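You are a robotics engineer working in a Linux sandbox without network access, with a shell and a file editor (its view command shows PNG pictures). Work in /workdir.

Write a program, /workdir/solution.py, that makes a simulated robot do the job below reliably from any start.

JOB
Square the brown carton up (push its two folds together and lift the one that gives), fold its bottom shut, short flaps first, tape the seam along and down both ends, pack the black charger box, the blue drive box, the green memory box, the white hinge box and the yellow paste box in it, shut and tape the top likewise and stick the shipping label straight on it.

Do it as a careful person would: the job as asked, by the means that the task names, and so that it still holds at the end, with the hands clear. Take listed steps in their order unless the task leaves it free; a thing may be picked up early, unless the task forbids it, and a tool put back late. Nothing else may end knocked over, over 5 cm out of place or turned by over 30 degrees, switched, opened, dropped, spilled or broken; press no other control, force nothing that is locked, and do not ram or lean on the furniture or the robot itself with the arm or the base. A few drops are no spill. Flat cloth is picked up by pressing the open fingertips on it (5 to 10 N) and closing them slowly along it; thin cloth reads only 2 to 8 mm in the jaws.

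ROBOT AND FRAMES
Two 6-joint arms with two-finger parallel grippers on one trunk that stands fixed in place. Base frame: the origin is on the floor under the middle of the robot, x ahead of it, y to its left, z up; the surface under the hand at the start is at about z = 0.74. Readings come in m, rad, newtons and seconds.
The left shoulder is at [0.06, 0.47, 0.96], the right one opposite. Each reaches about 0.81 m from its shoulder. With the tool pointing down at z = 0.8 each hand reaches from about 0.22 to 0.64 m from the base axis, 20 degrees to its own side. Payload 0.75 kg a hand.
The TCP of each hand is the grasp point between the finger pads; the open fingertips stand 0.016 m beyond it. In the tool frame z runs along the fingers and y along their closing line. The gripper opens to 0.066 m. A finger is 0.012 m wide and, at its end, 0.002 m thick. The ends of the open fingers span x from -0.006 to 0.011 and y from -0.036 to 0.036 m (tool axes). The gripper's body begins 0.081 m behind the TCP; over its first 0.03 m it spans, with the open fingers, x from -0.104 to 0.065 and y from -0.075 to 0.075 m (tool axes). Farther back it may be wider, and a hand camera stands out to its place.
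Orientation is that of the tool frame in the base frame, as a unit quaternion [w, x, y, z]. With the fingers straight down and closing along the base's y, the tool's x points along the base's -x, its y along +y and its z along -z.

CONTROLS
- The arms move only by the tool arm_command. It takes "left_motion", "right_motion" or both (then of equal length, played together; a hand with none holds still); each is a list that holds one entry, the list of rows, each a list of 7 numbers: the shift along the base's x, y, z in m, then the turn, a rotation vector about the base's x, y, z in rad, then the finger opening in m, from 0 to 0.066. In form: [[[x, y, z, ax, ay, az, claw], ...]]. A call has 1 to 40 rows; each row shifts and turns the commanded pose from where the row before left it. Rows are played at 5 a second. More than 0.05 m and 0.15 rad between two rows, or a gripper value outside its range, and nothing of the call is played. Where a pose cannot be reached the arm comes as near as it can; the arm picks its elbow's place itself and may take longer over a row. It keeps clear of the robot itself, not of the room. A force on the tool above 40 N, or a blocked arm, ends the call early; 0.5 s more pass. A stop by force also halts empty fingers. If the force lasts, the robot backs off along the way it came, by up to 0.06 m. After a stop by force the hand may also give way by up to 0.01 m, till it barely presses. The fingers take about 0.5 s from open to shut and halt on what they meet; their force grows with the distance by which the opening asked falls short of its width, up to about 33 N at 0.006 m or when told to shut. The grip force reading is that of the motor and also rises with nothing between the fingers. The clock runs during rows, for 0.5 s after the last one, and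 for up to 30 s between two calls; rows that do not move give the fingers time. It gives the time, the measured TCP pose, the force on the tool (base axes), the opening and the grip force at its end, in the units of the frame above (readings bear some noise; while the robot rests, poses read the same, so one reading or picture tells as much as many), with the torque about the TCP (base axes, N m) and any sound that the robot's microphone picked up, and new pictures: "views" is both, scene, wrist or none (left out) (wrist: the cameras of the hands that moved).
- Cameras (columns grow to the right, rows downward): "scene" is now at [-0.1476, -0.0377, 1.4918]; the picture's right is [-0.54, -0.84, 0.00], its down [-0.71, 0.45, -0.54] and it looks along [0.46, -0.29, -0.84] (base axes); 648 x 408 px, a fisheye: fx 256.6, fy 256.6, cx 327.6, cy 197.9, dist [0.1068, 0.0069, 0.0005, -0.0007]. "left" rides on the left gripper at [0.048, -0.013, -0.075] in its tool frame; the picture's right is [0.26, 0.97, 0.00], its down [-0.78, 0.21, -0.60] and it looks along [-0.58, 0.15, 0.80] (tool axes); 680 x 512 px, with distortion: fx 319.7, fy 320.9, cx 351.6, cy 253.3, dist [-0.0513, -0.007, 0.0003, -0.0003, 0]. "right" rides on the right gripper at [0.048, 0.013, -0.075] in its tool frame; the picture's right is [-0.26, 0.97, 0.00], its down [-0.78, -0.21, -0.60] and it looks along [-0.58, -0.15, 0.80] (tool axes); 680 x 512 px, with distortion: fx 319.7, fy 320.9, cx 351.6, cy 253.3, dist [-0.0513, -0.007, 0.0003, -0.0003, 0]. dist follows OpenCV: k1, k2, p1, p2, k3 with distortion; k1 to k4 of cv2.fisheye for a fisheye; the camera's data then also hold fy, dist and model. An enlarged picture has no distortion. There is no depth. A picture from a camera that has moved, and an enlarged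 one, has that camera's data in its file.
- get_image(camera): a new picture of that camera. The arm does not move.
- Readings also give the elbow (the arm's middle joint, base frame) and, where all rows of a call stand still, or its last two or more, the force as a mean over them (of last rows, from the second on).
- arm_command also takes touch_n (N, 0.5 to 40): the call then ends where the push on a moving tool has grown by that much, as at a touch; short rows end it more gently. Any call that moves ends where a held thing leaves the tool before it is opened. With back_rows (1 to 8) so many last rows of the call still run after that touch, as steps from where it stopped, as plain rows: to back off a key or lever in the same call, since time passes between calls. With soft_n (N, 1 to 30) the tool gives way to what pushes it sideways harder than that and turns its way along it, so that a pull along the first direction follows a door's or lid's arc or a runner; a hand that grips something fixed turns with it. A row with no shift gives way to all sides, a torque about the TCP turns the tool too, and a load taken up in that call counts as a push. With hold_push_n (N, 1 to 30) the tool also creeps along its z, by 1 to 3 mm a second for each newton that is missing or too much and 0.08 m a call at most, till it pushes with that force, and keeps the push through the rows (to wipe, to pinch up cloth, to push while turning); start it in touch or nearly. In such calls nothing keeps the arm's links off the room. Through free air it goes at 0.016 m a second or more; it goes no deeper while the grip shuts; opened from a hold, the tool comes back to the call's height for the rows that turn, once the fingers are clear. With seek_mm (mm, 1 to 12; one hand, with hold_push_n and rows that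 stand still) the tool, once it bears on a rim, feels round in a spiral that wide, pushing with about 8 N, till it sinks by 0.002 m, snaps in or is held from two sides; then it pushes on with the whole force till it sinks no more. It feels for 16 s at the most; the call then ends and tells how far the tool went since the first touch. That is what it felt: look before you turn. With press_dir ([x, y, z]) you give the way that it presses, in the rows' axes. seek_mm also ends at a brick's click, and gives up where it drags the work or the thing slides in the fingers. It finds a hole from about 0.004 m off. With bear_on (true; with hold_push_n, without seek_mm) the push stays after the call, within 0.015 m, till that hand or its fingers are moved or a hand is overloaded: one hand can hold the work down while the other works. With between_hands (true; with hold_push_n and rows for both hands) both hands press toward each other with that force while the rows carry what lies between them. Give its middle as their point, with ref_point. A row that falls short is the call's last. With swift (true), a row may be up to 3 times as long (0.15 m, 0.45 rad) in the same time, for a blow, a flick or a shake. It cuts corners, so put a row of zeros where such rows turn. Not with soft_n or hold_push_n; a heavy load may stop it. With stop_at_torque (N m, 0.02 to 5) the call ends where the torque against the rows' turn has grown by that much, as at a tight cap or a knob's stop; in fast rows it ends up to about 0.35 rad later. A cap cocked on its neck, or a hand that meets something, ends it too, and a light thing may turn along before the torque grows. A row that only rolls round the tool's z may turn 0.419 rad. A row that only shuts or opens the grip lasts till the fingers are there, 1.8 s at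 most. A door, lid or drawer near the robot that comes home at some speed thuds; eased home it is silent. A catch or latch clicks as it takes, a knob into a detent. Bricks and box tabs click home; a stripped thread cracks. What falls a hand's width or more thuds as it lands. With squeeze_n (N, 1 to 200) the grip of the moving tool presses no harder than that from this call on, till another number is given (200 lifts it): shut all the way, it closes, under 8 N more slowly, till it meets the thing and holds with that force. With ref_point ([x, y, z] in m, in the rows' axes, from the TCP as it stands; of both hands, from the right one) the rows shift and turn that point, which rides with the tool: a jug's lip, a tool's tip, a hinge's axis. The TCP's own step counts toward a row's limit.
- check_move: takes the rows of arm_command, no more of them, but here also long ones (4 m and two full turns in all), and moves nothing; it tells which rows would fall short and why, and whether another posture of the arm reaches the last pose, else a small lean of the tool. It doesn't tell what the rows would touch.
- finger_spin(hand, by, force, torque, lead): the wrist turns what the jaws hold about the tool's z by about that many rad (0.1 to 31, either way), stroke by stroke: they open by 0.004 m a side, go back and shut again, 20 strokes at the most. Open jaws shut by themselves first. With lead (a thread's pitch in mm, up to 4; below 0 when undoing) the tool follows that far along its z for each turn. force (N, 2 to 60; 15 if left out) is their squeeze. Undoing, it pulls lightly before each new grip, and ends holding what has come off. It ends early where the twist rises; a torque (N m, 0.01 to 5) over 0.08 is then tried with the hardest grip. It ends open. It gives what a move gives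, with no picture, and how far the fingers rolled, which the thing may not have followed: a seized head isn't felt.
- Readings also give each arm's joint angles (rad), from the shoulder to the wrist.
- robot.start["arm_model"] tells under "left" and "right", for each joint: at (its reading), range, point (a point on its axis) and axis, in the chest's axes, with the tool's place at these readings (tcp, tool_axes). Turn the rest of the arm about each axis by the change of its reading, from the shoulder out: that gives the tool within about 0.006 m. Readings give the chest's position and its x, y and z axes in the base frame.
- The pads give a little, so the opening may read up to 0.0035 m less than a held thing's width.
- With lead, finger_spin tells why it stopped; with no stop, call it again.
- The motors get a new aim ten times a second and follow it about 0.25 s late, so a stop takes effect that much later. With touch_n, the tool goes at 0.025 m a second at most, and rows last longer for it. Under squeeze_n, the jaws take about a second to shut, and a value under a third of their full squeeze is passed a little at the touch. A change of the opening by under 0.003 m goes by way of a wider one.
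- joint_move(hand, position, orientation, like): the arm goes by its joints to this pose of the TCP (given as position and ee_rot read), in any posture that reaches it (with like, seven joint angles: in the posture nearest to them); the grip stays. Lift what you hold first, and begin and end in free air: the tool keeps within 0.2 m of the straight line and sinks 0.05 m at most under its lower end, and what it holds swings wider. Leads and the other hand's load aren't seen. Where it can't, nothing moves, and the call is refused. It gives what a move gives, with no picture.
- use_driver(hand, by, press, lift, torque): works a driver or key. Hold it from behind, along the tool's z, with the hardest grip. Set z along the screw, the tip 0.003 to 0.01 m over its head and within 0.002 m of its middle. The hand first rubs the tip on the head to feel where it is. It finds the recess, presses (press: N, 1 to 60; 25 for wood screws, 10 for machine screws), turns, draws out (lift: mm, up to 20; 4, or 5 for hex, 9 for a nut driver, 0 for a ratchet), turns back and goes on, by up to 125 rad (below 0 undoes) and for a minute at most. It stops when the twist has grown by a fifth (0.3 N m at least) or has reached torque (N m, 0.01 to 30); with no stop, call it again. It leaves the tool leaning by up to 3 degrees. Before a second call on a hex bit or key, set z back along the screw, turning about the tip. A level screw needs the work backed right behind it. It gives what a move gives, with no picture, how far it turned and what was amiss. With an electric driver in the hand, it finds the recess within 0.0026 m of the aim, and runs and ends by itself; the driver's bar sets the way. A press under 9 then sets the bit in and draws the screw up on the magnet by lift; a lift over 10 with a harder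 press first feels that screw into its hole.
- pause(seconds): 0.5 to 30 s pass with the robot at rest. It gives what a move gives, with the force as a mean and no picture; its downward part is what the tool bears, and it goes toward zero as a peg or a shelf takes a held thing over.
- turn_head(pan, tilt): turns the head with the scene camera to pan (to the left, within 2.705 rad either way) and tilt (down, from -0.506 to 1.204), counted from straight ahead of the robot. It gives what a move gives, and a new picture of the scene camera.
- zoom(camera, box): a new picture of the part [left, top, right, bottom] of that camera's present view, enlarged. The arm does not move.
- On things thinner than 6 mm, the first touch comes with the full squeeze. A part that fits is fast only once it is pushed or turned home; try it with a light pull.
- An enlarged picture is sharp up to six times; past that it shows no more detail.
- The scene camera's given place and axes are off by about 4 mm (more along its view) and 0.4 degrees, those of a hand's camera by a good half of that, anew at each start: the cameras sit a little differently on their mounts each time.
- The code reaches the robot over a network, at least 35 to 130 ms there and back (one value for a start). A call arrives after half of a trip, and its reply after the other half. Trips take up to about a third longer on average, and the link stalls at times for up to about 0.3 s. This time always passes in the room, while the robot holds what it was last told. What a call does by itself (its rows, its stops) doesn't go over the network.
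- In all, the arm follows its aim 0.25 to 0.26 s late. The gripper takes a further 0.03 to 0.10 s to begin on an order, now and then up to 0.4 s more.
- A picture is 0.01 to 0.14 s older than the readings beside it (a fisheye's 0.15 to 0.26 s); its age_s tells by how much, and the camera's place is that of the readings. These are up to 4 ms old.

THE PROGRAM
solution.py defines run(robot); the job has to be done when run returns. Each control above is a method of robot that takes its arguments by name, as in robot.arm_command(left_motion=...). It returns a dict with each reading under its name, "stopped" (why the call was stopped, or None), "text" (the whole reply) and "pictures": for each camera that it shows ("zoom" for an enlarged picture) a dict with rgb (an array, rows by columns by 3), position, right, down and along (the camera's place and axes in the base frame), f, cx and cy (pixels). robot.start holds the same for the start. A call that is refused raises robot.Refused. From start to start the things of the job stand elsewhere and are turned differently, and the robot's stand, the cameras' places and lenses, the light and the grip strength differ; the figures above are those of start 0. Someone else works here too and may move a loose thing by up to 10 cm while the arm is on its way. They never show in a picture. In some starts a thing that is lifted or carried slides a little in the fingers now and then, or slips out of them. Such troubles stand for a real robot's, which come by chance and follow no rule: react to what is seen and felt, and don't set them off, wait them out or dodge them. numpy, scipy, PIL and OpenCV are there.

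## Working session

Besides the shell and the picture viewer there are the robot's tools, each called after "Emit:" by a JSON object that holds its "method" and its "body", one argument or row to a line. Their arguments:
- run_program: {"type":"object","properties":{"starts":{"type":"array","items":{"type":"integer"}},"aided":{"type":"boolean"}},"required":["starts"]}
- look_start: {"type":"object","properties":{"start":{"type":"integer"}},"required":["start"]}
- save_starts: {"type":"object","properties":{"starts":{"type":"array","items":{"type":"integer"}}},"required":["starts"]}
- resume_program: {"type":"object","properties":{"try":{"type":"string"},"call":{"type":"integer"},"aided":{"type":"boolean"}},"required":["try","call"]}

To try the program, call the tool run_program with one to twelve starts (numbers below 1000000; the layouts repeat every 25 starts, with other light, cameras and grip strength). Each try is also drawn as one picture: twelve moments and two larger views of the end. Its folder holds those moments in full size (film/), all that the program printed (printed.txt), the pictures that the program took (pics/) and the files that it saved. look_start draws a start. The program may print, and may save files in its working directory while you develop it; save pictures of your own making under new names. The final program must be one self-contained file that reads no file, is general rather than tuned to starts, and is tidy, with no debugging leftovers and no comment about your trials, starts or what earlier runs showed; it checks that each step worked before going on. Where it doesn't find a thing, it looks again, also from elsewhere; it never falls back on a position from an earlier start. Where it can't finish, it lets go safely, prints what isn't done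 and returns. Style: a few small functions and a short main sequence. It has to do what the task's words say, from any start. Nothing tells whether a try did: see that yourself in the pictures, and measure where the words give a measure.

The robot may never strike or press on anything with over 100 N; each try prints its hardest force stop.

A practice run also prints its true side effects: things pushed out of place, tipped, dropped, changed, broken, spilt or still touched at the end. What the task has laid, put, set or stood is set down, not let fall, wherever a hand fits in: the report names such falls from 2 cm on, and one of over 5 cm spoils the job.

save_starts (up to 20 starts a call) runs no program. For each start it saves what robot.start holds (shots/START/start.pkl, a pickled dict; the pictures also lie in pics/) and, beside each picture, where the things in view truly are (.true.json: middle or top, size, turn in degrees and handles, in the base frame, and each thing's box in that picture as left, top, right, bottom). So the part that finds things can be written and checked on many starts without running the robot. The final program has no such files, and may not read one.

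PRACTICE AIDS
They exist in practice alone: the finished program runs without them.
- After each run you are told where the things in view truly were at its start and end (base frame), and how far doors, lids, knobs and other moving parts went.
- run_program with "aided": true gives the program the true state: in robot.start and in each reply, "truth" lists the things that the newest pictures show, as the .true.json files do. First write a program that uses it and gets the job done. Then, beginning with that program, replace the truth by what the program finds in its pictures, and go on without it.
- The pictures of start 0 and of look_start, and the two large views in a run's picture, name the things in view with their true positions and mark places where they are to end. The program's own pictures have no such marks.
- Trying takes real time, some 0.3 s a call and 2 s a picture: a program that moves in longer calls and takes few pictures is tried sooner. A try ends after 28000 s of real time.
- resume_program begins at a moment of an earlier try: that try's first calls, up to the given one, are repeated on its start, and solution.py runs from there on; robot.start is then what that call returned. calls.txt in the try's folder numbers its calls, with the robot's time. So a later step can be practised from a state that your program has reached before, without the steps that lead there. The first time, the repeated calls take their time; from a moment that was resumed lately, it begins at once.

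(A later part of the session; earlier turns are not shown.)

View /workdir/tmp/a.png

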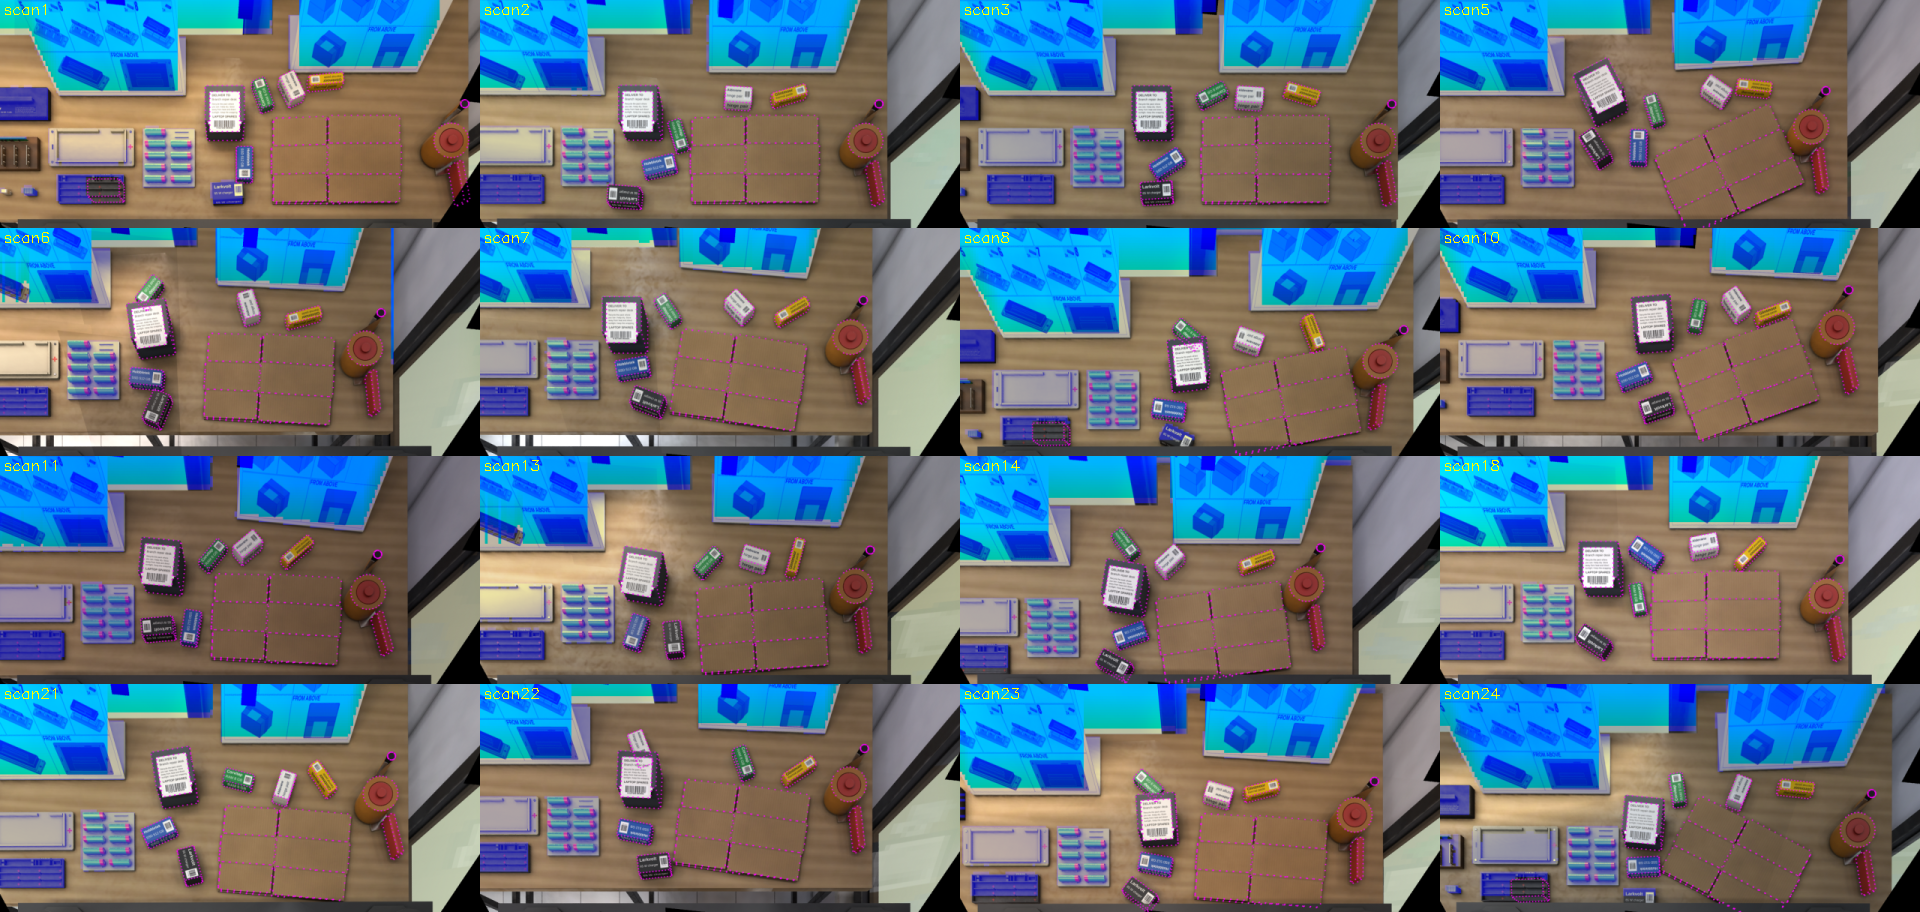

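```bash
cd /workdir && ls && ls src dev tmp | head -150 && wc -l src/* dev/*.py
```

```text
dev
pics
runs
shots
solution.py
src
start0
tmp
dev:
__pycache__
build.py
calib_start.py
calx.py
core.py
data.py
dry.py
dv.py
e.py
err19.npy
exp1.py
extra_truth.json
fiterr.py
harness.py
kin.py
last.sh
lib0.py
maps.py
mont.py
newerr.pkl
pickposes.py
sfm.py
sim.py
truthsense.py

src:
10_geometry.py
20_robot.py
30_calibrate.py
35_seeing.py
40_things.py
50_finding.py
60_carton.py
65_pack.py
70_tape.py
75_label.py

tmp:
a.png
all.png
b.png
c1.py
c2.py
c3.py
c4.py
c5.py
cal_0.pkl
cal_1.pkl
cal_10.pkl
cal_11.pkl
cal_12.pkl
cal_13.pkl
cal_14.pkl
cal_15.pkl
cal_16.pkl
cal_17.pkl
cal_18.pkl
cal_2.pkl
cal_20.pkl
cal_21.pkl
cal_22.pkl
cal_23.pkl
cal_24.pkl
cal_3.pkl
cal_4.pkl
cal_5.pkl
cal_6.pkl
cal_7.pkl
cal_8.pkl
cal_9.pkl
dry
fit2.py
fitk.py
fm.png
g.py
lay.py
layouts.png
mk_extra.py
newerr0.pkl
newerr1.pkl
o0
o1
o2
pin0.pkl
pin1.pkl
s0.png
scan0.png
scan1.png
scan10.png
scan11.png
scan12.png
scan13.png
scan14.png
scan15.png
scan16.png
scan17.png
scan18.png
scan2.png
scan20.png
scan21.png
scan22.png
scan23.png
scan24.png
scan3.png
scan4.png
scan5.png
scan6.png
scan7.png
scan8.png
scan9.png
src_backup_ctx
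src_old
src_v0
t1.py
t2.py
t3.py
t4.py
t5.py
t6.py
v1.py
v10.py
v2.py
v3.py
v4.py
v5.py
v6.py
v7.py
v8.py
v9.py
w.py
w2.py
world0.pkl
world1.pkl
world10.pkl
world11.pkl
world12.pkl
world13.pkl
world14.pkl
world15.pkl
world16.pkl
world17.pkl
world18.pkl
world2.pkl
world20.pkl
world21.pkl
world22.pkl
world23.pkl
world24.pkl
world3.pkl
   233 src/10_geometry.py
   393 src/20_robot.py
   138 src/30_calibrate.py
    87 src/35_seeing.py
   134 src/40_things.py
    67 src/50_finding.py
   199 src/60_carton.py
   208 src/65_pack.py
   170 src/70_tape.py
    44 src/75_label.py
     9 dev/build.py
    23 dev/calib_start.py
    65 dev/calx.py
  1673 dev/core.py
    63 dev/data.py
     7 dev/dry.py
    47 dev/dv.py
     6 dev/e.py
    47 dev/exp1.py
    44 dev/fiterr.py
   105 dev/harness.py
    30 dev/kin.py
    46 dev/lib0.py
    30 dev/maps.py
    13 dev/mont.py
    39 dev/pickposes.py
    83 dev/sfm.py
    70 dev/sim.py
     9 dev/truthsense.py
  4082 total
```

```bash
cd /workdir && cat src/00* 2>/dev/null; cat src/10_geometry.py
```

```text
import collections
import contextlib
import dataclasses
import functools
import itertools

import cv2
import numpy as np
from scipy import ndimage, optimize, sparse, spatial
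from scipy.spatial.transform import Rotation

cv2.setNumThreads(1)

DEG = np.pi / 180
X, Y, Z = np.eye(3)
TABLE = 0.74
OPEN = 0.066
TIP = 0.016
HANDS = ("left", "right")


class Failed(Exception):
    """A step could not be done."""


# ---------------------------------------------------------------- geometry

def unit(v):
    v = np.asarray(v, float)
    return v / np.linalg.norm(v, axis=-1, keepdims=True)


def turn(vector):
    """Rotation matrices of rotation vectors."""
    vector = np.array(vector, float)
    return Rotation.from_rotvec(vector.reshape(-1, 3)).as_matrix().reshape(vector.shape + (3,))


def turn_vector(matrix):
    return Rotation.from_matrix(np.array(matrix).reshape(-1, 3, 3)).as_rotvec().reshape(matrix.shape[:-1])


def pose(position=(0, 0, 0), rotation=np.eye(3)):
    result = np.zeros(np.broadcast_shapes(np.shape(position)[:-1], rotation.shape[:-2]) + (4, 4))
    result[..., :3, :3], result[..., :3, 3], result[..., 3, 3] = rotation, position, 1
    return result


def level(x, y, z, angle):
    """An upright frame, turned by an angle."""
    return pose([x, y, z], turn(angle * Z))


def inverse(frame):
    return pose(-frame[:3, :3].T @ frame[:3, 3], frame[:3, :3].T)


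def place(frame, points):
    """Points given in a frame, or in each of many, in that frame's parent."""
    moved = np.asarray(points, float) @ frame[..., :3, :3].swapaxes(-1, -2)
    return moved + (frame[..., None, :3, 3] if np.ndim(points) > 1 else frame[..., :3, 3])


def shifted(frame, shift):
    return pose(frame[:3, 3] + shift, frame[:3, :3])


def turned(frame, vector, about):
    rotation = turn(vector)
    return pose(about + rotation @ (frame[:3, 3] - about), rotation @ frame[:3, :3])


def gap(a, b):
    """Shift and turn that lead from pose a to pose b."""
    return np.concatenate([b[..., :3, 3] - a[..., :3, 3], turn_vector(b[..., :3, :3] @ a[..., :3, :3].swapaxes(-1, -2))], -1)


def nudged(frame, step):
    return pose(frame[..., :3, 3] + step[..., :3], turn(step[..., 3:]) @ frame[..., :3, :3])


def aim(along, closing):
    """Tool axes with the fingers along one direction, closing as nearly as can be along another."""
    z = unit(along)
    x = unit(np.cross(closing, z))
    return np.c_[x, np.cross(z, x), z]


def fingertips(point, axes, aside=0.0):
    """The tool pose with the fingers' end at a point, or that place on its end which lies so far along the closing line."""
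    return pose(point - axes @ [0, aside, TIP], axes)


def heading(angle):
    return np.array([np.cos(angle), np.sin(angle), 0.0])


def bearing(v):
    return np.arctan2(v[..., 1], v[..., 0])


def wrap(angle, period=2 * np.pi):
    return (angle + period / 2) % period - period / 2


def lattice(low, high, counts):
    """Points that fill a box evenly."""
    return np.array(list(itertools.product(*map(np.linspace, low, high, counts))))


def block(centre, half):
    """Corners of a box."""
    return lattice(np.subtract(centre, half), np.add(centre, half), (2, 2, 2))


def ring(middle, radius, count=12, begin=0.0):
    """Points round a level circle."""
    angles = begin + np.arange(count) * 2 * np.pi / count
    return middle + radius * np.c_[np.cos(angles), np.sin(angles), 0 * angles]


class Solid:
    """A box with its frame at its middle, and what it looks like."""

    def __init__(self, frame, half, look=None):
        self.frame, self.half, self.look = frame, np.array(half, float), look

    @property
    def middle(self):
        return self.frame[:3, 3]

    @property
    def corners(self):
        return place(self.frame, block(0, self.half))

    def distance(self, points):
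        beyond = np.abs(place(inverse(self.frame), points)) - self.half
        return np.linalg.norm(np.maximum(beyond, 0), axis=-1) + np.minimum(beyond.max(-1), 0)

    def hides(self, eye, points):
        """Whether it stands between an eye and points."""
        begin, ends = place(inverse(self.frame), eye), place(inverse(self.frame), points)
        shares = np.array([(side * (self.half - 0.0008) - begin) / (ends - begin + 1e-9) for side in (-1, 1)])
        return np.maximum(shares.min(0).max(-1), 0) < np.minimum(shares.max(0).min(-1), 1)

    def edges(self, step):
        """Pairs of points a millimetre apart along its edges."""
        ends = [(a, b) for a, b in itertools.combinations(block(0, self.half), 2) if (a != b).sum() == 1]
        points = [[a + (b - a) * (k + 0.5) / count + shift * unit(b - a) for shift in (0, 0.001)] for a, b in ends
                  for count in [round(np.linalg.norm(b - a) / step)] for k in range(count)]
        return place(self.frame, points)


class Disc(Solid):
    """A flat round face."""

    def __init__(self, middle, radius):
        super().__init__(pose(middle), [0.8 * radius, 0.8 * radius, 0.001])
        self.radius = radius

    def edges(self, step):
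        return np.stack([ring(self.middle, self.radius, 32, shift / self.radius) for shift in (0, 0.001)], 1)


class View:
    """A picture with its lens and its camera's pose."""

    def __init__(self, picture):
        self.rgb = np.ascontiguousarray(picture["rgb"])
        self.model = picture.get("model")
        self.dist = np.array(picture["dist"], float) if self.model else np.zeros(5)
        self.focal = np.array([picture["f"], picture.get("fy", picture["f"])], float)
        self.centre = np.array([picture["cx"], picture["cy"]], float)
        axes = Rotation.from_matrix(np.c_[picture["right"], picture["down"], picture["along"]])
        self.told = pose(picture["position"], axes.as_matrix())
        self.pose, self.balance, self.blind = self.told, 0, []

    @property
    def eye(self):
        return self.pose[:3, 3]

    def pixels(self, points):
        local = place(inverse(self.pose), points)
        flat = local[..., :2] / np.maximum(local[..., 2:], 1e-3)
        r2, k = (flat ** 2).sum(-1, keepdims=True) + 1e-12, self.dist
        if self.model == "fisheye":
            a = np.arctan(np.sqrt(r2))
            flat = flat * a * (1 + k[0] * a ** 2 + k[1] * a ** 4 + k[2] * a ** 6 + k[3] * a ** 8) / np.sqrt(r2)
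        else:
            r2 = np.minimum(r2, 3.0)
            flat = flat * (1 + k[0] * r2 + k[1] * r2 ** 2)
        return flat * self.focal + self.centre

    def slopes(self, pixels):
        """Undistorted picture coordinates at unit depth."""
        flat = ((np.asarray(pixels, float) - self.centre) / self.focal).reshape(-1, 1, 2)
        undo = cv2.fisheye.undistortPoints if self.model == "fisheye" else cv2.undistortPoints
        return undo(flat, np.eye(3), self.dist).reshape(np.shape(pixels))

    def rays(self, pixels):
        flat = self.slopes(pixels)
        return unit(np.concatenate([flat, np.ones_like(flat[..., :1])], -1) @ self.pose[:3, :3].T)

    def at_height(self, pixels, height):
        rays = self.rays(pixels)
        return self.eye + rays * (height - self.eye[2]) / rays[..., 2:]

    def shows(self, points, margin=2):
        pixels = self.pixels(points)
        inside = (pixels > margin) & (pixels < np.array(self.rgb.shape[1::-1]) - 1 - margin)
        return inside.all(-1) & (place(inverse(self.pose), points)[..., 2] > 0.02)

    def sample(self, points, image=None):
        """The picture's values at a two-dimensional array of points."""
        pixels = self.pixels(points).astype(np.float32)
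        return cv2.remap(self.rgb if image is None else image, pixels, None, cv2.INTER_LINEAR)

    def tones(self):
        """Lightness, red over green and green over blue, as logarithms, against the table's; unknown where blind."""
        logs = np.log(cv2.GaussianBlur(self.rgb.astype(np.float32), (0, 0), 1) + 4)
        tones = logs @ np.float32([[1 / 3, 1, 0], [1 / 3, -1, 1], [1 / 3, 0, -1]]) - np.float32(self.balance)
        for points in self.blind:
            self.hide(points, tones)
        return tones

    def hide(self, points, tones=None):
        """Make the part of the picture that these points span unknown."""
        outline = cv2.convexHull(self.pixels(points).astype(np.int32))
        cv2.fillConvexPoly(self.tones if tones is None else tones, outline, (np.nan,) * 3)

    def tones_at(self, pixels):
        return cv2.remap(self.tones, pixels.astype(np.float32), None, cv2.INTER_LINEAR, borderValue=(np.nan,) * 3)
```

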